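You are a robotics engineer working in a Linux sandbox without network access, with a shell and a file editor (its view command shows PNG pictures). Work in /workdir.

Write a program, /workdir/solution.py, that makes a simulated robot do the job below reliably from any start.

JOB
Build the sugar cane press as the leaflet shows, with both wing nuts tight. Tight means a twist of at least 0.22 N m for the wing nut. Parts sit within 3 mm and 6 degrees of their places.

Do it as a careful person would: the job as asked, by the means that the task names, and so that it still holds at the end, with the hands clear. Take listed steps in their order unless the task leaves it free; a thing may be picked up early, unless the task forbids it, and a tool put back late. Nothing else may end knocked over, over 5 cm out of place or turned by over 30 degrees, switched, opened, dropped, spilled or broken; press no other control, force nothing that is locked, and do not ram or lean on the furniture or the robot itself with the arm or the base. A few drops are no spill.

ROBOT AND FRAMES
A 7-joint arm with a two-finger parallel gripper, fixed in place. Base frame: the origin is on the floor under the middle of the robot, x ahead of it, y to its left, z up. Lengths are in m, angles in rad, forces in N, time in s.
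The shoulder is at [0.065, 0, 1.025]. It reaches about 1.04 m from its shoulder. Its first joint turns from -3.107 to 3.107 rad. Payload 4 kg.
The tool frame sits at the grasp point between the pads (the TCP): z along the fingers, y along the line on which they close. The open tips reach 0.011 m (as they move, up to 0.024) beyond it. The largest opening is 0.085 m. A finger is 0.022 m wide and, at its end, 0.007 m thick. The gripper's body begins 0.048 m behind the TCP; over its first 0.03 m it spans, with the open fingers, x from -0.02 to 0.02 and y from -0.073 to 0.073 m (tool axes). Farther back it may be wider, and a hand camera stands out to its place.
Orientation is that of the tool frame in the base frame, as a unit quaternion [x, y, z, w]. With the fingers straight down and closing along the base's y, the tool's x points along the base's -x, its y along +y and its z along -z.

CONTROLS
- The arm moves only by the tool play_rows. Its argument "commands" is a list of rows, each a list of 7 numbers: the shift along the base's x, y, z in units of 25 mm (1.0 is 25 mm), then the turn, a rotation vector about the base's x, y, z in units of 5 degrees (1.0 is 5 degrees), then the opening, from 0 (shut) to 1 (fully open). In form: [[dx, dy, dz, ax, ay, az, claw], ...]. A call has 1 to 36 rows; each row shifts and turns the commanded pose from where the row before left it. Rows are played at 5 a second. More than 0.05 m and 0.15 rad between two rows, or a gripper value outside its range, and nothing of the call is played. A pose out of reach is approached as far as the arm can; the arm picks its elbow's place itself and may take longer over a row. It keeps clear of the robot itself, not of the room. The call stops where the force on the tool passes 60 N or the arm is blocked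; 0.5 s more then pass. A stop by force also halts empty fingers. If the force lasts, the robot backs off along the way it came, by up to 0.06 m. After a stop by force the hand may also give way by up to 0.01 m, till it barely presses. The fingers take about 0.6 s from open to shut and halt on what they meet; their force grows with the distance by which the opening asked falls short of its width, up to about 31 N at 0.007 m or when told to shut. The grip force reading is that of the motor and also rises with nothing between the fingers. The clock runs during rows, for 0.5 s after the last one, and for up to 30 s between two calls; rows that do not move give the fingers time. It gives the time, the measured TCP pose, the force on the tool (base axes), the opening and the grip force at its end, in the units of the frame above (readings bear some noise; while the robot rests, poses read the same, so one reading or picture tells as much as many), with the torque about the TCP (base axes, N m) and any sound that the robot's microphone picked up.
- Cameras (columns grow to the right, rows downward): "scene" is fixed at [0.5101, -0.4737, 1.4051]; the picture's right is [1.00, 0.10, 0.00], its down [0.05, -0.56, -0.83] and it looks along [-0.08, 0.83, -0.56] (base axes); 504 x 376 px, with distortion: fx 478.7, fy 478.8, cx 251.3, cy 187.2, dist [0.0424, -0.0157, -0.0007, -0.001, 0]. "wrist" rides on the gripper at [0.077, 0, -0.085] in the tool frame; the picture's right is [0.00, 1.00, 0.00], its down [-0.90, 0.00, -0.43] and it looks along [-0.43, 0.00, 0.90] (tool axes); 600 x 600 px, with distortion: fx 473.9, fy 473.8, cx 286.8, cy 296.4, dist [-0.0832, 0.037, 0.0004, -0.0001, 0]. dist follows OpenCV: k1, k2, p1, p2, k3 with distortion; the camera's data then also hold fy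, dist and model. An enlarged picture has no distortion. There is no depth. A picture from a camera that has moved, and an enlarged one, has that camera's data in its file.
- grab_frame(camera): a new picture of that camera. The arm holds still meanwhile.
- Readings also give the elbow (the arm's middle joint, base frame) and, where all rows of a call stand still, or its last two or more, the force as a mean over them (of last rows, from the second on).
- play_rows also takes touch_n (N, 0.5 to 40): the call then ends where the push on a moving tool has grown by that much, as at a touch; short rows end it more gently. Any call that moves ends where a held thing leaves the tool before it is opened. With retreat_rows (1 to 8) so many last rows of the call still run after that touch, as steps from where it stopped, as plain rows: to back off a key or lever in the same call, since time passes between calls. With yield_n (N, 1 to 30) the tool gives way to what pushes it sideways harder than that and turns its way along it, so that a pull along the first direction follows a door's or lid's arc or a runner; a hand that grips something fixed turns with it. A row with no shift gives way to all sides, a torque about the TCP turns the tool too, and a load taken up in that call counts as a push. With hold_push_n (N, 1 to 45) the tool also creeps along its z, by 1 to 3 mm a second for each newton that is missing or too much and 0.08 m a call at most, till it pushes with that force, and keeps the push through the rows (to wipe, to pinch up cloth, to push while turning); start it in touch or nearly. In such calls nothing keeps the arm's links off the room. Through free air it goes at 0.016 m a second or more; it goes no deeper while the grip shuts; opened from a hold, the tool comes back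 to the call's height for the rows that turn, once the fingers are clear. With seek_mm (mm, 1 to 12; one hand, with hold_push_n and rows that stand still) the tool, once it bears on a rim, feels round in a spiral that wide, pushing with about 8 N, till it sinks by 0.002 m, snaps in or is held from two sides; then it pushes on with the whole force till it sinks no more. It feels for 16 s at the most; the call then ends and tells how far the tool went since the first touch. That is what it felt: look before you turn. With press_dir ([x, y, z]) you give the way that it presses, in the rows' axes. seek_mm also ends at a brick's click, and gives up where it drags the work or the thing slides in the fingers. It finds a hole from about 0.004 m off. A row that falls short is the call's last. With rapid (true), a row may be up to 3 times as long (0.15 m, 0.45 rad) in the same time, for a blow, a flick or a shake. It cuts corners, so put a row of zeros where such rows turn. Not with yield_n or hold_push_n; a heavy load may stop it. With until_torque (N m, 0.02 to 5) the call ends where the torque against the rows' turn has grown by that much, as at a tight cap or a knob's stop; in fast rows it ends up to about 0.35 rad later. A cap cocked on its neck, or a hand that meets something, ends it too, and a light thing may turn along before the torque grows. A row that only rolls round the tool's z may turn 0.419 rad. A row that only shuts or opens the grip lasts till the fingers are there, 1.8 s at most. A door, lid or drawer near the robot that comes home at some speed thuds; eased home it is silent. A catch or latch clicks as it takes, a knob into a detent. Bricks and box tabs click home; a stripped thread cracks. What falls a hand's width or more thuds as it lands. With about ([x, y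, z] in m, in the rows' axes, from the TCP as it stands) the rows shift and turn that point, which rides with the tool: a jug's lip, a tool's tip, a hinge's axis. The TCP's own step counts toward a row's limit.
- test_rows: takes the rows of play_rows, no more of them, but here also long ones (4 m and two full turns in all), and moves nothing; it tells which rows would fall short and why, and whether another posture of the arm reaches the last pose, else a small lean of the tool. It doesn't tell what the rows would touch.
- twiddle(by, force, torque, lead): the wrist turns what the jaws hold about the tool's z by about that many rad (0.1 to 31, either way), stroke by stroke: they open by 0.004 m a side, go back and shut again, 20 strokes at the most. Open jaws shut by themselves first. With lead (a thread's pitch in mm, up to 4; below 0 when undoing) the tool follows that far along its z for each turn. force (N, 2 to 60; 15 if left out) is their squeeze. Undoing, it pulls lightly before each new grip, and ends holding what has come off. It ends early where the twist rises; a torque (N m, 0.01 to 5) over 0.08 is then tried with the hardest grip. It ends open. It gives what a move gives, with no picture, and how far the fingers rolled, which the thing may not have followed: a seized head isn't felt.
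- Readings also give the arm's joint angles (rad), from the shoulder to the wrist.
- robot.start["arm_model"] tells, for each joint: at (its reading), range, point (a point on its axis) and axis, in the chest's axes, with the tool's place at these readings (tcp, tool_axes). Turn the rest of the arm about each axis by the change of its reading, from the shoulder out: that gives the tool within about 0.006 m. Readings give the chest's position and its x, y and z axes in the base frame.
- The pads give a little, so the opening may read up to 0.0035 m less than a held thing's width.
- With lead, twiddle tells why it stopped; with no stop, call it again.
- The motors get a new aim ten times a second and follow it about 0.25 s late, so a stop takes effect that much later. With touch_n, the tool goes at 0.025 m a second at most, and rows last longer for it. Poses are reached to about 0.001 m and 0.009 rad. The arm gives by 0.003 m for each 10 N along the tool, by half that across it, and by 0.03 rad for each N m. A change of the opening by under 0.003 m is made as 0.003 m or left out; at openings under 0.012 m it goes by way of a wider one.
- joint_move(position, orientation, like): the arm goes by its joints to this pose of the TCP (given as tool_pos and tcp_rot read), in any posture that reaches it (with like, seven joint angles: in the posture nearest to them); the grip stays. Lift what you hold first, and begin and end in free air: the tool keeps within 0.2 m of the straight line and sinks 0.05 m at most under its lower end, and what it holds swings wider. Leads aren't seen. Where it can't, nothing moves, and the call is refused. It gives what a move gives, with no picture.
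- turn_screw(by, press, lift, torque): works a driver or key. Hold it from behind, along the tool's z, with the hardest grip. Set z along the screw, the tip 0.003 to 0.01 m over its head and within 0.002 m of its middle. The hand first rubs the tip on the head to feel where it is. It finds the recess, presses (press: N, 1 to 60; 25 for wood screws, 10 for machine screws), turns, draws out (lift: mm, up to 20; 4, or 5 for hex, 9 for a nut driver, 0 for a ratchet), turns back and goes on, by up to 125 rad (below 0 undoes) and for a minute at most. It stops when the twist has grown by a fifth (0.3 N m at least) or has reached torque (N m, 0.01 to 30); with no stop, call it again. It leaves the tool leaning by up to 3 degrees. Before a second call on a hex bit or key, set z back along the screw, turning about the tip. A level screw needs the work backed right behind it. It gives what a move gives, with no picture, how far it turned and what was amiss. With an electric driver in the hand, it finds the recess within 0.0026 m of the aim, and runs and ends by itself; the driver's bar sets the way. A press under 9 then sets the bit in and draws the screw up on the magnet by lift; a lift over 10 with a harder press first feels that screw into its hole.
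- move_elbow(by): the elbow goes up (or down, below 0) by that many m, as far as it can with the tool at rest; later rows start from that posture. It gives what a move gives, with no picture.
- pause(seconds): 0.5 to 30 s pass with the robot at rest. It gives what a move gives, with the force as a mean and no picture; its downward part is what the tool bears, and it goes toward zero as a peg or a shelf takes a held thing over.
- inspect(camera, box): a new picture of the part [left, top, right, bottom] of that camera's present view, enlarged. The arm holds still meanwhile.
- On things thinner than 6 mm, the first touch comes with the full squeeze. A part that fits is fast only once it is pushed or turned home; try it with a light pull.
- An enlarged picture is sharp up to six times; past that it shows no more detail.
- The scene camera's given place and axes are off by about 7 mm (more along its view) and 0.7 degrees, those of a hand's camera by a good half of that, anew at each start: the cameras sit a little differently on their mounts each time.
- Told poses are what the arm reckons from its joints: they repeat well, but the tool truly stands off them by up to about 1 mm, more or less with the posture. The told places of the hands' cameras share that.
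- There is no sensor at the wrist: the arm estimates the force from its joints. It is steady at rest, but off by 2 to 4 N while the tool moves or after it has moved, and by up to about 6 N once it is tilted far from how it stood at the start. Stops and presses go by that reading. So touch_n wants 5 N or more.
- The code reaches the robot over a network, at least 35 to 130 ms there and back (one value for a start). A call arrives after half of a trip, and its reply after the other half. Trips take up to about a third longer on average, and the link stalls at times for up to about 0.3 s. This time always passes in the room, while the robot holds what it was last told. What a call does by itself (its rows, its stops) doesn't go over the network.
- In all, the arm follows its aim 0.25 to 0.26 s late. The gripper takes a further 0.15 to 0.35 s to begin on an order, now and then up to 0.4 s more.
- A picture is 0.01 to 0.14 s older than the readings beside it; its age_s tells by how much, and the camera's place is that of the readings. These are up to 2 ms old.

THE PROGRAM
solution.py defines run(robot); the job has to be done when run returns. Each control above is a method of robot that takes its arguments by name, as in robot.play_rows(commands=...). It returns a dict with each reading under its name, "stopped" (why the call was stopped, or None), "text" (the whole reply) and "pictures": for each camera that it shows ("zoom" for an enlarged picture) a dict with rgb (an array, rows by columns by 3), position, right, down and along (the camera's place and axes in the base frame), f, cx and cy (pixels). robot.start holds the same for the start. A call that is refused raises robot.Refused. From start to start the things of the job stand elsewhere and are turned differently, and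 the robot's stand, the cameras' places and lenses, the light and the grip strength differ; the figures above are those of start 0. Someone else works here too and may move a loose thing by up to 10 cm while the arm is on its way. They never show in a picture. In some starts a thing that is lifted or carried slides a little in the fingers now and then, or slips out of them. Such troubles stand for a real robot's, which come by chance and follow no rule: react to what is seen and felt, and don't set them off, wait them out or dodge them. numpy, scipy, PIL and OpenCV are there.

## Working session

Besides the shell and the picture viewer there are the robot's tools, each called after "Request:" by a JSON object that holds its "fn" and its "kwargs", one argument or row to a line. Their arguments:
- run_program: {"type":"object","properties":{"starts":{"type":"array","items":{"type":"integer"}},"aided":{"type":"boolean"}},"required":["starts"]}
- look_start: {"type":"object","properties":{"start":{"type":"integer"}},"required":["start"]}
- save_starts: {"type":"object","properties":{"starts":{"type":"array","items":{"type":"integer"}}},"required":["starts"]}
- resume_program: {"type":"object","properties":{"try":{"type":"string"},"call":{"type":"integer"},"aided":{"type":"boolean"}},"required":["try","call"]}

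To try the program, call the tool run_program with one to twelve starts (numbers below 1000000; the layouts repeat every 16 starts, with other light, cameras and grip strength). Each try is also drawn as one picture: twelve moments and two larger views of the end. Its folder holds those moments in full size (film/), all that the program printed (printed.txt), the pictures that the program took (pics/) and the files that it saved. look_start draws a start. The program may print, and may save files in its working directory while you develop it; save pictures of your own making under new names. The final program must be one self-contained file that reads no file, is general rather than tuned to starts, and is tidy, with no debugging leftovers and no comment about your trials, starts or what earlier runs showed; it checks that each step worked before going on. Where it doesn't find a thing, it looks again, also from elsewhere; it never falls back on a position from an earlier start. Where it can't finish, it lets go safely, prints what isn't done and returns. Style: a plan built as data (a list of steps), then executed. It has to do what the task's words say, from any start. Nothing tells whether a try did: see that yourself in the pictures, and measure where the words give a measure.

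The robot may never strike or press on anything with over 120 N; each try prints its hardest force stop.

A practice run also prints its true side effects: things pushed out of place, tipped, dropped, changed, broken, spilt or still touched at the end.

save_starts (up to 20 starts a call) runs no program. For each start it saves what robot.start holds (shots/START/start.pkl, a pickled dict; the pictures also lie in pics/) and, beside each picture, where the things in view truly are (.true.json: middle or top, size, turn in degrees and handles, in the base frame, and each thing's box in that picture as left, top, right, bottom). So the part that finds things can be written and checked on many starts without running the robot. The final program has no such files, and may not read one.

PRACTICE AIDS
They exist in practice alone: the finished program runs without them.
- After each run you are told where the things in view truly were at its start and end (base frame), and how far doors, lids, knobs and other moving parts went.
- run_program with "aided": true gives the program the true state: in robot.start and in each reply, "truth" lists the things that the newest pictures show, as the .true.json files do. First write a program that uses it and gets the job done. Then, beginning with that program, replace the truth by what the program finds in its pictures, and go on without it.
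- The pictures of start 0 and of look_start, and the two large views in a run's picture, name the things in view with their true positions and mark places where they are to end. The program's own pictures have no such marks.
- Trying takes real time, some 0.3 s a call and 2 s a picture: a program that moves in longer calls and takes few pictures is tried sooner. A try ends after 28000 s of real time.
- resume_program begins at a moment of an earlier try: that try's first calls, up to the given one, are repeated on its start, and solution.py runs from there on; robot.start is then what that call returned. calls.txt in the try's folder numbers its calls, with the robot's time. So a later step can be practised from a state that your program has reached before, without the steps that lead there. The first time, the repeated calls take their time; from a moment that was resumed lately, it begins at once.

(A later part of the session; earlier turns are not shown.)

```bash
cd /workdir && grep -n "" runs/067_start76/printed.txt | sed -n 1,140p | cut -c1-220; ls runs/067_start76 | head -80
```

```text
1:[0s c0] == find the press
2:[13s c7]   scan +bar[-3, -106, 38]t0m0.66
3:[17s c9]   scan +plate[269, 125, 17]t0m0.73
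4:[39s c22] bearings base [344.7 428.1 756.4] yaw 153.7 lean [0. 0.] cam [1.6 3.6 1.1] [ 1.1 -0.1  4.4] front 0.201 leaflet ['[-281.4  219.6  -12. ] yaw 7.2 lean [ 0. -0.]']
5:[39s c22] == find the parts
6:[45s c34]   scan +bush[-279, -159, 10]t1m0.67 +bush[-326, -159, 10]t1m0.68 +bush[-250, -71, 10]t1m0.67 +bush[-355, -1, 10]t1m0.63 +bush[-234, 138, 10]t0m0.66 +bush[-373, 119, 10]t1m0.69 +roller[-199, 61, 64]t0m0.41 +ro
7:[52s c40]   scan +bar[0, -115, 36]t0m0.64 +gear[201, -23, 6]t1m0.54 +gear[275, 15, 6]t1m0.53 +nut[186, 54, 8]t91m0.51
8:[58s c45]   scan +plate[270, 116, 15]t0m0.72 +gear[414, -29, 9]t8m0.48 +nut[208, -127, 9]t87m0.46
9:[74s c56]   study roller score 0.54 moved 0.7 tilt 0 [-278.5   53.9    0. ] yaw 59.9 lean [0.  0.2]
10:[87s c70]   scan +roller[-129, -180, 52]t1m0.26
11:[98s c78]    trouble: what looked like a roller is none
12:[110s c83]    trouble: the robot refused to joint_move (it found no way there; nothing moved)
13:[111s c85]    trouble: the robot refused to joint_move (it found no way there; nothing moved)
14:[144s c116]   scan +roller[-128, -181, 52]t1m0.43
15:[144s c116] survey {'bush': 6, 'roller': 3, 'bar': 1, 'gear': 3, 'nut': 2, 'plate': 1}
16:[144s c116] == fit the lower back bush
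17:[157s c123]    call pause stop:  F [0.4 1.2 2.1] gap 85.3 q3 -0.14 
18:[162s c133]   study bush score 0.72 moved 0.9 tilt 1 [-233.   137.2    0.1] yaw 44.9 lean [-0.9  0. ]
19:[162s c133]   plan w30.0 play 6.0 lean 1 up None 0.9s
20:[165s c135]    reach_round bush 0.75 shift [-0.2 -0.5  0. ] turn [-0.7 -0.6  0. ]
21:[167s c137]    guarded8 free left [-0.4 -0.1 -0.7] F [-3.2  0.   1.2]
22:[171s c141]    load 0.64/0.65 gap 29.2 shift [ 0.1  0.1 -0.3] turn [-0.4  0.  -0. ]
23:[174s c143]    load 0.52/0.52 gap 29.2 shift [ 0.2  0.1 -0.2] turn [-0.4  0.2 -0. ]
24:[174s c144]    track_base base 0.61 shift [-0.3  0.3  0. ] turn [ 0.  -0.  -0.1]
25:[176s c146]    load 0.60/0.60 gap 29.2 shift [ 0.1  0.  -0.1] turn [-0.1  0.2 -0. ]
26:[176s c147]    track_base base 0.64 shift [ 0.  -0.4  0. ] turn [ 0.  0. -0.]
27:[181s c149]    guarded9 free left [-0.6  0.2  4.2] F [-2.9 -0.9  2.1]
28:[184s c153]    placed bush 0.66 fill 0.58 shown 0.40
29:[184s c153]    in place: [0.1 0.3 0. ] yaw -179.9 lean [1.1 0.1]
30:[184s c153] == fit the lower left bush
31:[187s c158]   scan +nut[-89, -185, 1]t90m0.31
32:[192s c162]   study bush score 0.70 moved 0.4 tilt 0 [-249.5  -70.8    0.1] yaw -35.5 lean [-0.2 -0.3]
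33:[192s c162]   plan w30.0 play 6.0 lean 0 up None 2.2s
34:[195s c164]    reach_round bush 0.77 shift [-0.  -0.6  0. ] turn [-0.6  0.5 -0. ]
35:[198s c166]    guarded8 free left [-0.3 -0.6  0.5] F [-1.5 -1.3  1.2]
36:[202s c170]    load 0.63/0.64 gap 29.5 shift [ 0.1  0.1 -0.2] turn [0.2 0.2 0. ]
37:[206s c173]    load 0.49/0.48 gap 29.5 shift [ 0.1  0.  -0.1] turn [-0.   0.9  0. ]
38:[206s c174]    track_base base 0.62 shift [0.1 0.1 0. ] turn [ 0. -0.  0.]
39:[208s c176]    load 0.41/0.41 gap 29.5 shift [ 0. -0. -0.] turn [-0.   0.1  0. ]
40:[208s c177]    track_base base 0.58 shift [0.1 0.  0. ] turn [ 0.  -0.  -0.1]
41:[212s c179]    guarded9 free left [-0.8  0.   2.9] F [-0.8  0.4  2.4]
42:[216s c183]    placed bush 0.66 fill 0.61 shown 0.41
43:[216s c183]    in place: [0.8 0.2 0. ] yaw 45.2 lean [ 1.  -0.6]
44:[216s c183] == fit the lower right bush
45:[223s c191]   study bush score 0.66 moved 0.2 tilt 0 [-278.8 -158.7    0.1] yaw 144.5 lean [-0.   0.4]
46:[223s c191]   plan w30.0 play 6.0 lean 0 up None 1.0s
47:[227s c193]    reach_round bush 0.72 shift [-0. -1.  0.] turn [-0.5  0.1  0. ]
48:[230s c195]    guarded8 free left [ 0.4 -0.7 -0.4] F [-2.3  0.2  1.6]
49:[234s c199]    load 0.64/0.64 gap 28.8 shift [ 0.5 -0.  -0.2] turn [-0.1 -0.  -0. ]
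50:[238s c202]    load 0.56/0.56 gap 28.8 shift [ 0.2  0.  -0.2] turn [-0.3  0.4 -0. ]
51:[238s c203]    track_base base 0.59 shift [-0.  -0.1 -0. ] turn [ 0.  -0.   0.3]
52:[240s c205]    load 0.56/0.56 gap 28.8 shift [ 0.1  0.  -0.1] turn [-0.2  0.1 -0. ]
53:[240s c206]    track_base base 0.61 shift [ 0.  -0.3  0. ] turn [-0.  -0.  -0.1]
54:[245s c209]    guarded9 free left [0.  0.4 3.5] F [-1.3  0.   3.4]
55:[248s c213]    placed bush 0.67 fill 0.55 shown 0.40
56:[248s c213]    in place: [0.7 0.1 0. ] yaw -104.7 lean [ 1.  -0.7]
57:[248s c213] == fit the back roller
58:[251s c221]   scan +nut[-103, -114, 9]t90m0.25
59:[257s c225]   study roller score 0.52 moved 1.2 tilt 0 [-199.6   60.4    0. ] yaw 86.0 lean [0.1 0. ]
60:[257s c225]   plan w9.6 play 6.0 lean 0 up None 1.0s
61:[259s c227]    reach_round roller 0.54 shift [-0.8 -0.4  0. ] turn [ 0.5 -0.1  2. ]
62:[262s c229]    guarded8 free left [-0.5  0.5 -0.1] F [-1.3 -0.3  1.5]
63:[265s c233]    load 0.35/0.37 gap 9.7 shift [ 0.1 -0.1 -0.2] turn [0.1 0.6 0.3]
64:[268s c235]    load 0.25/0.30 gap 9.4 shift [ 0.3  0.1 -0.4] turn [-0.1  0.2  0.1]
65:[268s c236]    track_base base 0.60 shift [ 0.2  0.9 -0. ] turn [0.  0.  0.1]
66:[270s c238]    load 0.24/0.26 gap 9.4 shift [-0.1  0.1 -0.3] turn [-0.1 -0.3  0. ]
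67:[270s c239]    track_base base 0.58 shift [-0.2  0.1 -0. ] turn [ 0. -0. -0.]
68:[276s c242]    guarded9 free left [0.8 0.7 2.1] F [-0.8 -0.9 -2.6]
69:[279s c246]    placed roller 0.53 fill 0.93 shown 1.00
70:[279s c246]    in place: [-0.2 -0.1  0. ] yaw -3.0 lean [-0.1  0.2]
71:[279s c246] == fit the left roller
72:[282s c262]   scan -nut[-89, -185, 1]t90m0.31 +nut[-52, -138, 16]t132m0.23
73:[291s c266]   study roller score 0.53 moved 0.2 tilt 0 [-278.4   53.7    0. ] yaw 67.1 lean [0.1 0.1]
74:[291s c266]   plan w9.6 play 6.0 lean 0 up None 0.4s
75:[294s c268]    reach_round roller 0.60 shift [-0.  -0.2  0. ] turn [ 0.   0.1 -3.6]
76:[297s c270]    guarded8 free left [ 0.2 -0.8 -0.2] F [ 0.9 -0.8  0.4]
77:[300s c274]    load 0.35/0.37 gap 9.7 shift [ 0.1  0.1 -0.3] turn [-0.1  0.3  0.2]
78:[305s c277]    load 0.31/0.35 gap 9.4 shift [ 0.2  0.1 -0.3] turn [-0.2 -0.   0.1]
79:[305s c278]    track_base base 0.62 shift [ 0.3 -0.5  0. ] turn [ 0. -0.  0.]
80:[307s c280]    load 0.24/0.25 gap 9.4 shift [-0.1 -0.  -0.3] turn [ 0.1 -0.4 -0. ]
81:[307s c281]    track_base base 0.56 shift [-0.5 -0.1  0. ] turn [ 0.  0. -0.]
82:[313s c284]    guarded9 free left [-0.3  0.2  3.5] F [0.3 1.4 0.5]
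83:[316s c288]    placed roller 0.56 fill 0.94 shown 1.00
84:[316s c288]    in place: [-0.2 -0.3  0. ] yaw -179.0 lean [-0.3  0. ]
85:[316s c288] == fit the right roller
86:[320s c292]   scan -nut[-52, -138, 16]t132m0.23
87:[325s c296]    trouble: what looked like a roller is none
88:To fit the right roller: what looked like a roller is none.
89:[325s c296] !! recover
90:[330s c302]    placed roller 0.18 fill 0.62 shown 0.95
91:[330s c302]    in place: None
92:[350s c322]   scan -nut[-103, -114, 9]t90m0.25
93:[350s c322]    trouble: the nut is not where it was seen
94:[374s c340]    trouble: the robot refused to joint_move (it found no way there; nothing moved)
95:[375s c342]    trouble: the robot refused to joint_move (it found no way there; nothing moved)
96:[407s c374]   scan +roller[-128, -181, 52]t1m0.42
97:[407s c374] survey {'bush': 3, 'bar': 1, 'gear': 3, 'nut': 2, 'plate': 1, 'roller': 1}
98:[423s c383]    trouble: what looked like a roller is none
99:To fit the right roller: what looked like a roller is none.
100:[423s c383] !! recover
101:[429s c389]    in place: None
102:[464s c418]    trouble: the robot refused to joint_move (it found no way there; nothing moved)
103:[466s c420]    trouble: the robot refused to joint_move (it found no way there; nothing moved)
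104:[499s c450]   scan +roller[-128, -181, 52]t1m0.42
105:[499s c450] survey {'bush': 3, 'bar': 1, 'gear': 3, 'nut': 2, 'plate': 1, 'roller': 1}
106:[514s c459]    trouble: what looked like a roller is none
107:To fit the right roller: what looked like a roller is none.
108:[514s c459] !! recover
109:[520s c465]    in place: None
110:[555s c490]    trouble: the robot refused to joint_move (it found no way there; nothing moved)
111:[556s c492]    trouble: the robot refused to joint_move (it found no way there; nothing moved)
112:[588s c522]   scan +roller[-129, -181, 52]t1m0.41
113:[588s c522] survey {'bush': 3, 'bar': 1, 'gear': 3, 'nut': 2, 'plate': 1, 'roller': 1}
114:[604s c531]    trouble: what looked like a roller is none
115:To fit the right roller: what looked like a roller is none.
116:[604s c531] !! recover
117:[609s c537]    in place: None
118:[644s c562]    trouble: the robot refused to joint_move (it found no way there; nothing moved)
119:[645s c564]    trouble: the robot refused to joint_move (it found no way there; nothing moved)
120:[677s c594]   scan +roller[-128, -181, 52]t1m0.44
121:[677s c594] survey {'bush': 3, 'bar': 1, 'gear': 3, 'nut': 2, 'plate': 1, 'roller': 1}
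122:[693s c603]    trouble: what looked like a roller is none
123:To fit the right roller: what looked like a roller is none.
124:[693s c603] !! recover
125:[698s c609]    in place: None
126:[734s c636]    trouble: the robot refused to joint_move (it found no way there; nothing moved)
127:[735s c638]    trouble: the robot refused to joint_move (it found no way there; nothing moved)
128:[767s c669]   scan +roller[-128, -181, 52]t1m0.42
129:[767s c669] survey {'bush': 3, 'bar': 1, 'gear': 3, 'nut': 2, 'plate': 1, 'roller': 1}
130:[783s c678]    trouble: what looked like a roller is none
131:To fit the right roller: what looked like a roller is none.
132:[783s c678] !! recover
133:[788s c684]    in place: None
134:[824s c712]    trouble: the robot refused to joint_move (it found no way there; nothing moved)
135:[825s c714]    trouble: the robot refused to joint_move (it found no way there; nothing moved)
136:[856s c746]   scan +roller[-129, -180, 52]t1m0.43
137:[856s c746] survey {'bush': 3, 'bar': 1, 'gear': 3, 'nut': 2, 'plate': 1, 'roller': 1}
138:[872s c755]    trouble: what looked like a roller is none
139:To fit the right roller: what looked like a roller is none.
140:[872s c755] !! recover
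calls.txt
ck116.pkl
ck153.pkl
ck183.pkl
ck213.pkl
ck22.pkl
ck246.pkl
ck288.pkl
film
film.png
pics
printed.txt
rc296.pkl
rc383.pkl
rc459.pkl
rc531.pkl
rc603.pkl
rc678.pkl
rc755.pkl
solution.py
v0007_scan.jpg
v0009_scan.jpg
v0034_scan.jpg
v0040_scan.jpg
v0045_scan.jpg
v0056_study.jpg
v0070_scan.jpg
v0116_scan.jpg
v0133_study.jpg
v0135_reach_round.jpg
v0141_load.jpg
v0143_load.jpg
v0144_track_base.jpg
v0146_load.jpg
v0147_track_base.jpg
v0153_placed.jpg
v0158_scan.jpg
v0162_study.jpg
v0164_reach_round.jpg
v0170_load.jpg
v0173_load.jpg
v0174_track_base.jpg
v0176_load.jpg
v0177_track_base.jpg
v0183_placed.jpg
v0191_study.jpg
v0193_reach_round.jpg
v0199_load.jpg
v0202_load.jpg
v0203_track_base.jpg
v0205_load.jpg
v0206_track_base.jpg
v0213_placed.jpg
v0221_scan.jpg
v0225_study.jpg
v0227_reach_round.jpg
v0233_load.jpg
v0235_load.jpg
v0236_track_base.jpg
v0238_load.jpg
v0239_track_base.jpg
v0246_placed.jpg
v0262_scan.jpg
v0266_study.jpg
v0268_reach_round.jpg
v0274_load.jpg
v0277_load.jpg
v0278_track_base.jpg
v0280_load.jpg
v0281_track_base.jpg
v0288_placed.jpg
v0292_scan.jpg
v0302_notplaced.jpg
v0302_placed.jpg
v0322_scan.jpg
v0374_scan.jpg
v0389_notplaced.jpg
v0450_scan.jpg
v0465_notplaced.jpg
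v0522_scan.jpg
```

View /workdir/runs/067_start76/film.png

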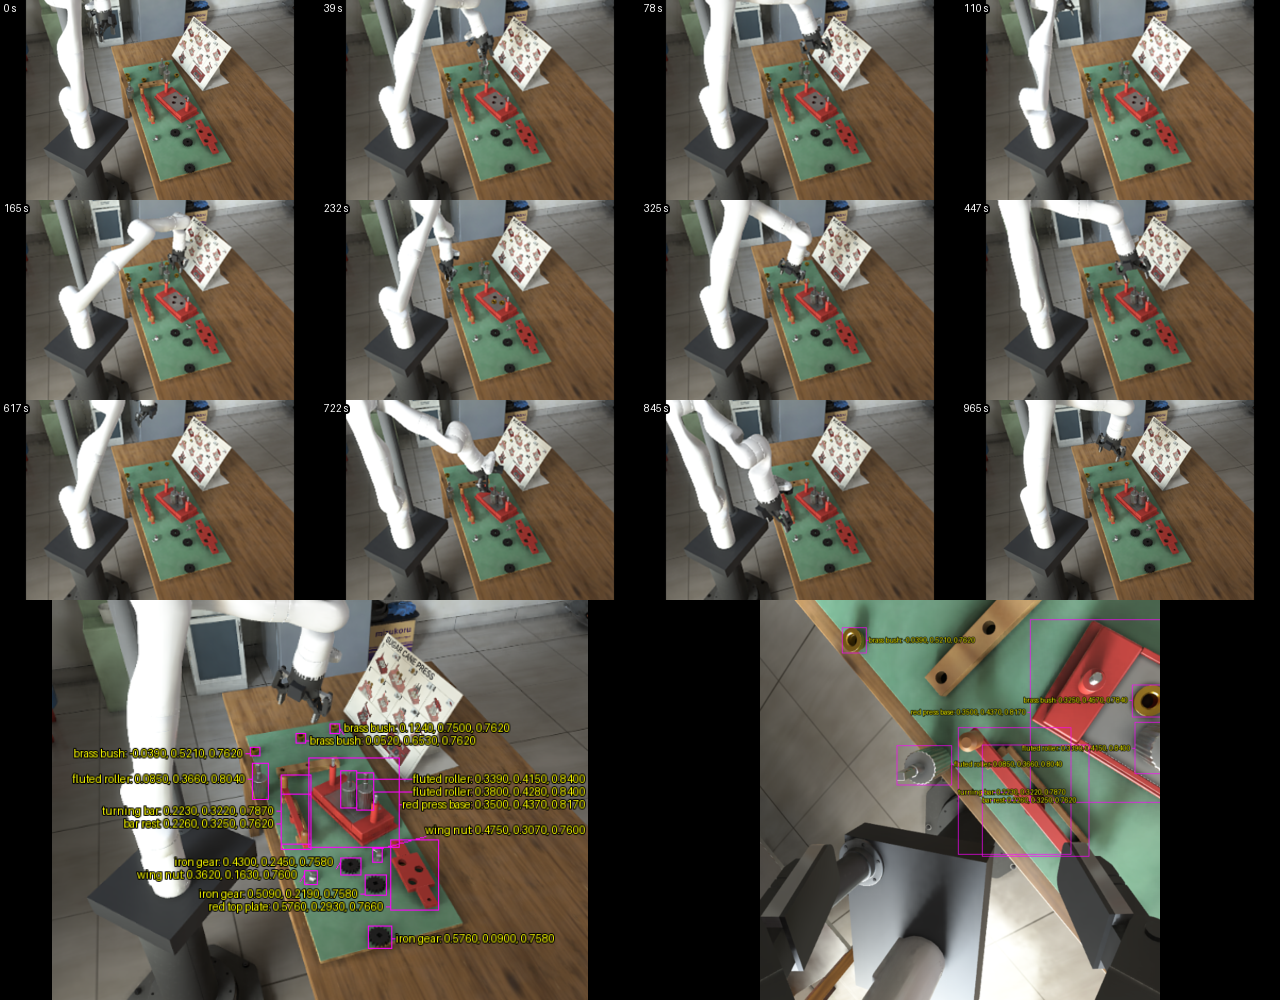

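```bash
cd /workdir && cat src/60_scout.py
```

```text
# ---------------------------------------------------------------- finding things
USUAL_TABLE_HEIGHT = 0.75


def sample(image, pixels):
    """The picture's values at these pixels, zero outside it."""
    flat = np.clip(pixels, -9, 9999).astype(np.float32).reshape(-1, pixels.shape[-2], 2)
    return cv2.remap(image.astype(np.float32), flat, None, cv2.INTER_LINEAR).reshape(pixels.shape[:-1])


def straightened(picture):
    K = np.array([[picture["f"], 0, picture["cx"]], [0, picture["f"], picture["cy"]], [0, 0, 1]])
    return View(dict(picture, rgb=cv2.undistort(picture["rgb"], K, np.array(picture["dist"]))), Camera())


def find_board(views, height=USUAL_TABLE_HEIGHT):
    """The rectangle of the board's size, within reach, that holds the most green; None if it is not the board."""
    cell, best = 0.0065, (0.0, None)
    size = np.round((SHAPES["board"].high - SHAPES["board"].low)[:2] / cell).astype(int)
    line = np.arange(-1.1, 1.1, cell)
    grid = np.stack([*np.meshgrid(line, line), np.full((len(line), len(line)), height)], -1)
    green = np.max([sample(np.isin(v.colours, (GREEN, GREENISH)), v.project(grid)) for v in views], 0)
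    for yaw in np.arange(0, 180, 1.0) * DEG:
        share = cv2.blur(sample(green, ((grid @ rz(yaw).T)[..., :2] - line[0]) / cell), tuple(size.tolist()))
        share *= norm(grid[..., :2], axis=-1) < 0.72
        at = np.unravel_index(share.argmax(), share.shape)
        if share[at] > best[0]:
            best = share[at], pose(rz(yaw) @ grid[at], rz(yaw + np.pi * (grid[at][1] < 0)))
    board = fit(Thing("board", best[1]), views, (12, 8, 5), sure=RESTING) if best[0] > 0.4 else None
    return board if board and board.score > REAL else None


def find_leaflet(board, views):
    """The bright sheet that leans behind the board; None if there is none."""
    sheet = SHAPES["leaflet"].solids[0]
    rim = along_loop(sheet.loops[0], 0.035)[0]
    inward = 0.013 * unit(sheet.loops[0].mean(0) - rim)
    rings = [apply(sheet.frame, np.c_[rim + side * inward, np.zeros(len(rim))]) for side in (1, -1)]
    places = np.stack(np.meshgrid(np.arange(-0.6, 0.6, 0.014), np.arange(0.15, 0.45, 0.012), -BOARD_THICKNESS), -1)
    places, bright, best = places.reshape(-1, 1, 3), [chroma(v.rgb)[2] for v in views], (0.12, None)
    for yaw in np.arange(-30, 31, 4) * DEG:
        marks = 0
        for view, image in zip(views, bright):
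            inner, outer = (view.project(apply(board.T, places + ring @ rz(yaw).T)) for ring in rings)
            step = np.clip(sample(image, inner) - sample(image, outer), -0.2, 0.5)
            marks = marks + (step * view.shows(outer) * sample(view.colours == GREY, inner)).mean(1)
        if marks.max() > best[0]:
            best = marks.max(), board.T @ pose(places[marks.argmax(), 0], rz(yaw))
    return None if best[1] is None else fit(Thing("leaflet", best[1]), views, (16, 10), sure=RESTING)


def find_table_edge(board, views):
    """How far in front of the board's middle the table ends."""
    reach = np.arange(0.185, 0.45, 0.002)
    grid = apply(board.T, np.stack(np.meshgrid(np.linspace(-0.4, 0.4, 40), -reach, -BOARD_THICKNESS), -1)[:, :, 0])
    wood = np.sum([sample(v.colours == WOOD, v.project(grid)).sum(1) for v in views], 0)
    return reach[np.argmax(np.r_[wood[:-1] < 0.5 * wood[:5].max(), True])]


# For each kind: its colours, the main one first, and how it may lie, as (tilts, count of yaws, spins) in degrees.
COLOURS = {"base": (RED, GREY), "plate": (RED,), "bar": (RED, WOOD), "bush": (BRASS,), "gear": (GREY,),
           "roller": (GREY, GREENISH), "nut": (GREY, GREENISH)}
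STEADY_TILTS = {"bush": (0, 68, 90, 180), "roller": (0, 90), "gear": (0, 180), "nut": (0, 90, 125), "bar": (0, 90)}
STANCES = {
    "base": [((0,), 60, (0,))],
    "plate": [((0,), 60, (0,)), ((20, 40, 65), 40, (0, 90, 180))],
    "bar": [((0, 93), 60, (0,)), ((45, 135, 180), 40, (0,))],
    "bush": [((0, 180), 1, (0,)), ((25, 45, 68, 90, 115, 150), 18, (0,))],
    "roller": [((0,), 1, (0, 30, 60)), ((15, 30, 45, 60, 75, 90, 105), 40, (0,))],
    "gear": [((0,), 1, (0, 6, 11, 17)), ((15, 28, 45, 65), 15, (0, 7.5, 15))],
    "nut": [((0, 180), 1, range(0, 180, 12)), ((25, 50, 72, 90, 110, 130), 24, (0, 22, -22, 55, -55, 90))],
}


@lru_cache(None)
def stances(kind):
    """The rotations in which such a thing is looked for, and the height of its middle in each."""
    shape = SHAPES[kind]
    turns = np.array([rz(2 * np.pi * k / yaws) @ rx(tilt * DEG) @ rz(spin * DEG) for tilts, yaws, spins in STANCES[kind]
                      for tilt in tilts for k in range(yaws) for spin in spins])
    return turns, ((shape.middle - shape.points) @ turns[:, 2].T).max(0)


@lru_cache(None)
def sketch(kind, side):
    """Some edges that such a thing shows to that side, measured from its middle."""
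    shape = SHAPES[kind]
    eye = shape.middle + 0.4 * unit(np.array(side, float))
    p, t = shape.lines(eye)
    shown = np.flatnonzero(~shape.hides(p, eye) & (np.abs((t * unit(p - eye)).sum(1)) < 0.9))
    shown = shown[np.linspace(0, len(shown) - 1, 110).astype(int)]
    return p[shown] - shape.middle, t[shown]


def guesses(view, kind, pixel, ground, count):
    """The poses near that pixel in which the picture's edges look most like such a thing."""
    shape, window, bins = SHAPES[kind], 13, 8
    gx, gy, shrink = view.slopes(shape.radius / 20 / view.pixel_size(view.on_plane(pixel, ground + 0.02)))
    angles = np.arange(bins) * np.pi / bins
    maps = np.array([edge_strength(gx, gy, np.cos(a), np.sin(a))[0] for a in angles])
    tinted = cv2.warpAffine(np.isin(view.colours, COLOURS[kind]).astype(np.float32), np.eye(2, 3) / shrink, gx.shape[1::-1])
    maps = (maps - 0.5 * maps.mean(0) + 0.3) * cv2.dilate(cv2.blur(tinted, (2, 2)), np.ones((3, 3)))
    pad, side = 4 * window, 2 * window + 1
    tiles = np.lib.stride_tricks.sliding_window_view(np.pad(maps, [(0, 0), (pad, pad), (pad, pad)]), (side, side), (1, 2))
    found = []
    for R, height in zip(*stances(kind)):
        middle = view.on_plane(pixel, ground + height)
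        p, t = sketch(kind, tuple(np.round(5 * unit(view.eye - middle) @ R).astype(int)))
        at, normal = view.normals(middle + p @ R.T, t @ R.T)
        x, y = np.clip(np.round(at / shrink).astype(int) + pad - window, 0, np.array(tiles.shape[2:0:-1]) - 1).T
        marks = tiles[np.round(np.arctan2(normal[:, 1], normal[:, 0]) * bins / np.pi).astype(int) % bins, y, x].mean(0)
        shift = (np.array(np.unravel_index(marks.argmax(), marks.shape))[::-1] - window) * shrink
        found.append((marks.max(), pose(view.on_plane(pixel + shift, ground + height) - R @ shape.middle, R)))
    found.sort(key=lambda guess: -guess[0])
    chosen = []
    for _, T in found[:12 * count]:
        if len(chosen) < count and all(norm(rotvec(T @ inv(other))) > 20 * DEG for other in chosen):
            chosen.append(T)
    return chosen


def filling(view, thing, others, fussy=True):
    """How well its colour fills the thing's outline and stays out of a band round it, and the share of it in sight."""
    at = view.project(thing.points)
    cell = thing.shape.radius / 24 / view.pixel_size(thing.middle)
    grid = np.stack(np.meshgrid(*[np.arange(a - 4 * cell, b + 4 * cell, cell)[:150] for a, b in zip(at.min(0), at.max(0))]), -1)
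    pixels, low = grid.reshape(-1, 2), thing.middle[2] - thing.shape.radius
    own = view.covered(pixels, [thing], low).reshape(grid.shape[:2]).astype(np.uint8)
    band = cv2.dilate(own, np.ones((7, 7))) > cv2.dilate(own, np.ones((3, 3)))
    own, band, shown = own.ravel() > 0, band.ravel(), view.shows(pixels)
    blockers = [t for t in [view.hand, *others] if t is not None]
    alike = [t for t in others if COLOURS[thing.kind][0] in COLOURS.get(t.kind, ())]
    seen = own & shown & ~view.covered(pixels, blockers, thing.middle[2])
    band &= shown & ~view.covered(pixels, blockers[:1] + alike, low)
    if not seen.any():
        return 0.0, 0.0
    colour = view.colours[tuple(np.clip(pixels.astype(int)[:, ::-1], 0, np.array(view.colours.shape) - 1).T)]
    spilt = (colour[band] == COLOURS[thing.kind][0]).sum() / max(band.sum(), 1)
    fill = min(np.isin(colour[seen], COLOURS[thing.kind]).mean(), 4 * (colour[seen] == COLOURS[thing.kind][0]).mean())
    return fill - 0.6 * fussy * spilt, seen.sum() / own.sum()


def likeness(view, thing, others=()):
    """From 0 to 1: how well the picture bears out a fitted thing, by its edges and its colour."""
    fill, shown = filling(view, thing, others)
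    return thing.score * max(fill, 0.01) * min(1, shown / 0.6)


def search(views, kind, pixel, ground, others, also=()):
    """The best pose for such a thing near that pixel of the first view; its merit is 0.3 or more if it is real."""
    r = SHAPES[kind].radius / MM

    def fitted(T, reaches):
        sure = FREE if len(views) > 1 else SINGLE_VIEW if r < 80 else LEVEL if tilt_of(T) < DEG else FREE
        return fit(Thing(kind, T), views, reaches, others, sure)

    found = [fitted(T, (r / 5, r / 10)) for T in [*also, *guesses(views[0], kind, pixel, ground, 7)]]
    found = [fitted(thing.T, (min(r / 10, 4), min(r / 16, 2))) for thing in sorted(found, key=lambda thing: -thing.score)[:3]]
    for thing in found:
        steady = min(abs(tilt_of(thing.T) / DEG - tilt) for tilt in STEADY_TILTS.get(kind, (0,))) < 7
        edge_on = kind == "gear" and abs(unit(views[0].eye - thing.middle) @ thing.T[:3, 2]) < 0.4
        thing.merit = likeness(views[0], thing, others) * (0 if edge_on else 1 if steady else 0.8)
    return max(found, key=lambda thing: thing.merit)


def aimed(arm, point, direction, distance, heading):
    """The tool's pose from which the hand camera sees the point along about that direction."""
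    level, eye = rz(heading) @ DOWN, point - distance * direction
    for _ in range(5):
        R = swing(level @ arm.mount[:3, 2], unit(point - eye)) @ level
        T = arm.within_reach(pose(eye - R @ arm.mount[:3, 3], R))
        eye = (T @ arm.mount)[:3, 3]
    return T


def vantage(arm, bench, point, direction, distance):
    """The handiest pose for looking at the point along that direction, or None."""
    direction, options = unit(np.array(direction, float)), []
    for heading in np.arange(0, 360, 20) * DEG:
        T = aimed(arm, point, direction, distance, heading)
        if arm.reaches(T):
            q, astray = arm.joints(T), norm((T @ arm.mount)[:3, 3] - point + distance * direction)
            options.append((20 * astray + 0.25 * abs(q[6] - arm.q[6]) + 0.1 * q[6] ** 2 + (q[5] - 1.1) ** 2
                            + tilt_of(T @ pose(R=DOWN)) ** 2, T))
    options.sort(key=lambda option: option[0])
    return next((T for _, T in options if bench.hand_room(T, OPEN) > 0.02), None)


def sharpen(thing, views, others):
    """Fits the thing closely in each of the turns in which it looks nearly the same, and keeps the best."""
    r, best = thing.shape.radius / MM, []
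    reaches = (10, 5, 2.5, 1.2) if r > 80 else (min(r / 10, 3), 1.2)
    for turn in np.array(LOOKALIKES.get(thing.kind, (0,))) * DEG:
        change = turned(pose(), rx(turn), UP * 25 * MM) if thing.kind == "bar" else pose(R=rz(turn))
        best.append(fit(Thing(thing.kind, thing.T @ change), views, reaches, others))
    best = max(best, key=lambda option: option.score)
    flip = pose(UP * 2 * thing.shape.middle[2], ry(np.pi)) if thing.kind in ("gear", "plate") and best.T[2, 2] < 0 else pose()
    thing.T, thing.score = best.T @ flip, best.score


REAL, SHARP, CERTAIN = 0.22, 0.32, 0.4
LOOKALIKES = {"gear": (0, 22.5, 45, 67.5), "plate": (0, 180), "roller": (0, 30, 60), "bar": range(0, 360, 15)}
BASE_FEET = 0.0052
# Where to look for parts: a point on the board and the slant of the line of sight, both in the board's axes.
STATIONS = [((-0.36, 0.03), (0, 0.2)), ((0, 0.03), (0, 0.2)), ((0.36, 0.03), (0, 0.2)), ((0.3, 0.03), (0.5, 0.1)),
            ((0.03, 0.03), (-0.5, 0.15)), ((-0.3, 0.03), (-0.4, 0.1))]
FURTHER_STATIONS = [((x, y), (slant * side, 0.25)) for y, slant in ((-0.16, 0.55), (0.14, 0.3)) for side in (1, -1)
                    for x in (-0.48 * side, -0.22 * side, 0.05 * side, 0.32 * side)]


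class Scout:
    """Keeps the bench up to date from the hand camera's pictures."""

    def __init__(self, arm):
        self.arm, self.bench, self.phantoms = arm, None, []

    @property
    def base(self):
        return self.bench.built[0]

    def go(self, T, load=np.zeros((0, 3))):
        """Takes the hand to a pose, by a new way wherever it falls behind; tells whether it got there.

        With the hand empty, the elbow is righted on the way whenever it has drifted aside.
        """
        arm = self.arm
        for _ in range(5):
            way = route(arm, self.bench, T, load)
            for leg in (way[i:i + 12] for i in range(0, len(way), 12)):
                if arm.follow(*leg):
                    raise Trouble("the hand was stopped on its way")
                behind, by_mast = not arm.is_at(leg[-1]), max(arm.q[0], arm.joints(T)[0]) > MAST[0][1]
                drifted = abs(arm.q[2]) > 0.35 or arm.q[2] > 0.15 and by_mast
                if (drifted or behind) and not len(load) and self.bench.hand_room(arm.T, OPEN, 0.07) > 0.06:
                    arm.jump(arm.T)
                if behind:
                    break
            else:
                return True
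        return False

    def visit(self, stations):
        """Goes to each of the stations that can be reached."""
        for at, slant in stations:
            board = self.bench.board.T
            T = vantage(self.arm, self.bench, apply(board, [*at, 0]), board[:3, :3] @ [*slant, -1], 0.47)
            if T is not None:
                far = abs(wrap(self.arm.joints(T)[0] - self.arm.q[0])) > 0.7 and self.arm.T[2, 3] > self.bench.top + 0.34
                if not (far and self.arm.jump(T)):
                    self.go(T)
                yield

    def find_bench(self):
        """Finds the board and the leaflet roughly, with the scene camera or else with the hand's."""
        arm = self.arm
        T = turned(arm.T, rz(min(MAST[0][0] - arm.joints(arm.T)[0], 0)), arm.shoulder)
        arm.jump(shifted(T, UP * (USUAL_TABLE_HEIGHT + 0.37 - T[2, 3])))
        views = [straightened(arm.robot.start["pictures"]["scene"])]
        board = find_board(views)
        for azimuth in np.array([60, 20, -20, -60]) * DEG if board is None else ():
            if arm.jump(tool_pose(arm.shoulder + rz(azimuth) @ [0.45, 0, 0.2], azimuth + np.pi / 2)):
                views.append(arm.look())
                board = find_board(views[1:])
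        if board is None:
            raise Trouble("the board is not in sight")
        self.bench = Bench(board)
        self.bench.fixed += filter(None, [find_leaflet(board, views)])
        return views[0]

    def circle_base(self):
        """Pictures of the base from five sides."""
        arm, middle = self.arm, self.base.middle
        azimuth = np.arctan2(*(middle - arm.shoulder)[1::-1])
        for heading, pitch, side in ((50, -20, 1), (110, 10, -1), (180, 35, 1), (250, 10, 1), (310, -20, -1)):
            R = rz(azimuth + heading * DEG) @ ry(pitch * DEG) @ DOWN
            T = arm.within_reach(pose(middle + R @ ([0, side * 0.06, 0] - apply(arm.mount, [0, 0, 0.32])), R))
            if self.bench.hand_room(T, OPEN) > 0.01:
                self.go(T)
                yield arm.look(middle, 0.15)

    def get_bearings(self):
        """Finds the base, learns from it how the hand camera sits, and then places the board and the leaflet well."""
        scene, views, arm = self.find_bench(), [], self.arm
        for _ in self.visit(STATIONS + FURTHER_STATIONS):
            if not views:
                arm.camera.balance(arm.look())
            views.append(self.scan((RED,)))
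            if self.bench.built and len(views) > 2:
                break
        else:
            raise Trouble("the base is not in sight")
        base = self.base
        round_base = list(self.circle_base())
        arm.mount = mean_pose(arm.told_mounts)
        calibrate(arm.camera, arm.mount, sight_fingers(arm.mount, views[:4]), base, round_base)
        board = find_board(views, base.T[2, 3] - BASE_FEET) or self.bench.board
        leaflet = find_leaflet(board, views + [scene])
        self.bench = Bench(board)
        self.bench.fixed += filter(None, [leaflet])
        self.bench.built, self.bench.front = [base], find_table_edge(board, views)

    def carry_press(self, T):
        change = T @ inv(self.base.T)
        for thing in self.bench.built:
            thing.T = change @ thing.T

    def track_base(self, view, held=()):
        """Moves the press to where the picture shows it, if that is close by; tells whether it is."""
        seen = fit(Thing("base", self.base.T), [view], (4, 2, 0.8), [*held, *self.bench.around(self.base)], RESTING)
        if seen.score > 0.4:
            self.carry_press(seen.T)
        return seen.score > 0.4

    def refind_base(self, view, held=()):
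        """Looks for the press farther from where it stood."""
        was = self.base.T
        found = search([view], "base", view.project(self.base.middle), was[2, 3], list(held))
        self.carry_press(pose([*found.T[:2, 3], was[2, 3]], rz(yaw_of(was) + wrap(yaw_of(found.T) - yaw_of(was), np.pi))))
        if not self.track_base(view, held):
            self.carry_press(was)

    def watch_base(self, view):
        """Checks that the press still stands where it did, if the picture has it well in sight."""
        base, others = self.base, self.bench.around(self.base)
        if view.shows(view.project(base.points)).mean() > 0.6 and filling(view, base, [])[1] > 0.5:
            seen = fit(Thing("base", base.T), [view], (4, 2), others, RESTING)
            if seen.score < 0.3 or norm(seen.middle - base.middle) > 3 * MM:
                self.refind_base(view)

    def look_down_at(self, point):
        T = vantage(self.arm, self.bench, point, [*(0.2 * unit((point - self.arm.shoulder)[:2])), -1], 0.36)
        if T is not None:
            self.go(T)
            self.scan()

    def survey(self, wanted):
        """Looks over the table, from more places if not all the wanted kinds turn up."""
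        for n, _ in enumerate(self.visit(STATIONS + FURTHER_STATIONS)):
            self.scan()
            if n > 1:
                for doubtful in [t for t in self.bench.loose if t.merit < CERTAIN]:
                    with suppress(Trouble):
                        self.study(doubtful)
                if not Counter(wanted) - Counter(t.kind for t in self.bench.loose if t.merit >= CERTAIN):
                    break

    def close_in(self, thing):
        """Brings the camera to where it has a clear, near view of the thing."""
        arm, options, others = self.arm, [], self.bench.around(thing)
        distance, points = 0.22 + 0.8 * thing.shape.radius, thing.points[::7]
        for azimuth in np.arange(0, 360, 45) * DEG:
            T = vantage(arm, self.bench, thing.middle, rz(azimuth) @ [0.45, 0, -1], distance)
            if T is not None:
                eye = (T @ arm.mount)[:3, 3]
                hidden = np.any([np.zeros(len(points))] + [t.hides(points, eye) for t in others], 0).mean()
                astray, q7 = abs(norm(eye - thing.middle) - distance), arm.joints(T)[6]
                options.append((5 * hidden + 10 * astray + 0.1 * abs(q7 - arm.q[6]) + tilt_of(T @ pose(R=DOWN)), azimuth, T))
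        if not options:
            raise Trouble(f"there is no way to look at the {thing.kind}")
        self.go(min(options)[2])

    def look_closely(self, thing):
        """Enlarged pictures of the thing from either side of where the hand is."""
        arm, start, views = self.arm, self.arm.T, []
        for side in (-1, 1):
            shifts = (arm.within_reach(shifted(start, start[:3, 1] * side * d)) for d in (0.075, 0.05, 0.025))
            self.go(next((T for T in shifts if self.bench.hand_room(T, OPEN) > 0.015), start))
            views.append(arm.look(thing.middle, 1.3 * thing.shape.radius + 0.008))
        return views

    def study(self, part):
        """Finds out exactly how a loose part lies; returns it, or what has been found in its place."""
        bench, middle, kind = self.bench, part.middle, part.kind
        self.close_in(part)
        self.scan()
        part = min((t for t in bench.loose if t.kind == kind), key=lambda t: norm(t.middle - middle), default=None)
        if part is None or norm(part.middle - middle) > max(0.03, part.shape.radius / 2):
            raise Trouble(f"the {kind} is not where it was seen")
        views, others = self.look_closely(part), bench.around(part)
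        found = search(views, kind, views[0].project(part.middle), part.points[:, 2].min(), others, [part.T])
        sharpen(found, views, others)
        if found.score < SHARP * (2 if found.merit < 0.8 * REAL else 1):
            bench.loose.remove(part)
            self.phantoms.append(middle)
            raise Trouble(f"what looked like a {kind} is none")
        part.T, part.score, part.merit = found.T, found.score, max(found.merit, CERTAIN)
        self.settle(part, part.middle + UP, 2.5 * MM)
        return part

    def ground_at(self, view, pixel):
        """The height of whatever fixed or built thing lies behind this pixel."""
        ray = view.on_plane(pixel, self.bench.top + np.arange(40, -1, -1)[:, None] * 0.004)
        hit = np.min([t.distance(ray) for t in [self.bench.board] + self.bench.built], 0) < 2 * MM
        return ray[hit.argmax(), 2] if hit.any() else self.bench.top - BOARD_THICKNESS

    def settle(self, thing, eye, most):
        """Slides a thing along the line from the eye till it rests on the board or table, if it is that near to it."""
        points = thing.points
        on_board = self.bench.board.distance(points * [1, 1, 0] + UP * self.bench.board.middle[2]) < -0.5 * MM
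        above = (points[:, 2] - self.bench.top + BOARD_THICKNESS * ~on_board).min()
        if -BOARD_THICKNESS - 2 * MM < above < most and thing.shape.radius < 0.08:
            ray = thing.middle - eye
            thing.T = shifted(thing.T, -ray * above / ray[2])

    def unexplained(self, view, colour):
        """Where on the table the picture, at half its size, has that colour and no known thing to account for it."""
        colours, bench = view.colours[::2, ::2], self.bench
        pixels = 2 * np.stack(np.meshgrid(*map(np.arange, colours.shape[::-1])), -1)
        table = bench.top - BOARD_THICKNESS
        x, y, _ = np.moveaxis(apply(inv(bench.board.T), view.on_plane(pixels, table)), -1, 0)
        mask = (colours == colour) & (np.abs(x) < 0.75) & (y < 0.5) & (y > (4 if colour == GREY else -40) * MM - bench.front)
        if colour == GREY:
            top = cv2.morphologyEx(np.isin(colours, (GREEN, WOOD)).astype(np.uint8), cv2.MORPH_OPEN, np.ones((5, 5)))
            if top.any():
                cv2.fillConvexPoly(top, cv2.convexHull(cv2.findNonZero(top)), 1)
            mask &= cv2.erode(top, np.ones((3, 3))) > 0
        left = mask.astype(np.uint8)
        for things, margin in (([t for t in bench.things if colour in COLOURS.get(t.kind, ())], 3),
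                               ([view.hand] + [t for t in bench.fixed if t.kind == "leaflet"], 11)):
            known = np.zeros(mask.shape, np.uint8)
            known[mask] = view.covered(pixels[mask], things, table - MM)
            left[cv2.dilate(known, np.ones((margin, margin))) > 0] = 0
        return left

    def identify(self, view, pixel, kinds):
        """The thing of one of these kinds that lies at this pixel, or None."""
        ground, found = self.ground_at(view, pixel), []
        for kind in kinds:
            radius = SHAPES[kind].radius
            at = view.on_plane(pixel, ground + min(radius / 2, 0.03))
            close = view if radius > 0.08 else self.arm.look(at, 1.7 * radius)
            others = [t for t in self.bench.things if t is not self.bench.board and norm(t.middle - at) < t.shape.radius + 0.1]
            thing = search([close], kind, close.project(at), ground, others)
            self.settle(thing, close.eye, BOARD_THICKNESS + 2 * MM)
            twins = [t for t in others if t.kind in COLOURS
                     and (t.distance(thing.points).min() < -4 * MM or norm(t.middle - thing.middle) < 0.015)]
            doubted = any(norm(thing.middle - place) < 0.02 for place in self.phantoms)
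            if thing.merit > (CERTAIN if doubted else REAL) and not twins:
                found.append(thing)
                if thing.merit > 2 * REAL:
                    break
        return max(found, key=lambda thing: thing.merit, default=None)

    def kinds_for(self, colour, area):
        """What a patch of that colour and area (mm^2) could be, the likeliest first."""
        if colour == RED:
            known = {t.kind for t in self.bench.things}
            kinds = ("base", "plate") if area > 12000 else ("plate", "bar", "base") if area > 5000 else ("bar", "plate")
            return [kind for kind in kinds if kind not in known and area > 1200]
        if colour == BRASS:
            return ["bush"] if area > 120 else []
        return ["gear", "roller"] if area > 1100 else ["nut", "gear", "roller"] if area > 500 else ["nut"] * int(area > 60)

    def still_there(self, thing):
        view, others = self.arm.look(thing.middle, 1.7 * thing.shape.radius), self.bench.around(thing)
        seen = fit(Thing(thing.kind, thing.T), [view], (4, 2), others, STEADY)
        plain = seen.score * filling(view, seen, others)[0] > 0.7 * REAL or thing.merit >= CERTAIN and seen.score > 0.25
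        return plain and norm(seen.middle - thing.middle) < 5 * MM

    def scan(self, colours=(RED, BRASS, GREY)):
        """Forgets loose things that are no longer where they were, and adds those that are new in sight."""
        view, bench = self.arm.look(), self.bench
        if bench.built and len(colours) > 1:
            self.watch_base(view)
        for thing in list(bench.loose):
            if view.shows(view.project(thing.middle)):
                fill, shown = filling(view, thing, bench.around(thing), thing.merit < CERTAIN)
                if shown > (0.7 if thing.merit >= CERTAIN else 0.5) and fill < 0.6 and not self.still_there(thing):
                    bench.loose.remove(thing)
        for colour in colours:
            tried, mask = np.zeros(view.colours[::2, ::2].shape, np.uint8), self.unexplained(view, colour)
            for _ in range(25):
                blobs = cv2.morphologyEx(mask * (1 - tried), cv2.MORPH_OPEN, np.ones((2, 2)))
                blobs = cv2.morphologyEx(blobs, cv2.MORPH_CLOSE, np.ones((3, 3)))
                count, labels, stats, middles = cv2.connectedComponentsWithStats(blobs)
                if count == 1:
                    break
                k = 1 + stats[1:, 4].argmax()
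                cell = 2 * view.pixel_size(view.on_plane(2 * middles[k], bench.top)) / MM
                spots = np.argwhere(labels == k)[:, ::-1]
                span = {RED: 150, BRASS: 18, GREY: 35}[colour] / cell
                for _ in range(6):
                    centre = spots[norm(spots - middles[k], axis=1).argmin()]
                    middles[k] = spots[norm(spots - centre, axis=1) < span].mean(0)
                kinds = self.kinds_for(colour, stats[k, 4] * cell ** 2)
                thing = self.identify(view, 2 * middles[k], kinds)
                if thing:
                    (bench.built if thing.kind == "base" else bench.loose).append(thing)
                    mask = self.unexplained(view, colour)
                else:
                    tried[tuple(spots[norm(spots - middles[k], axis=1) < 1.3 * span].T[::-1])] = 1
        return view
```

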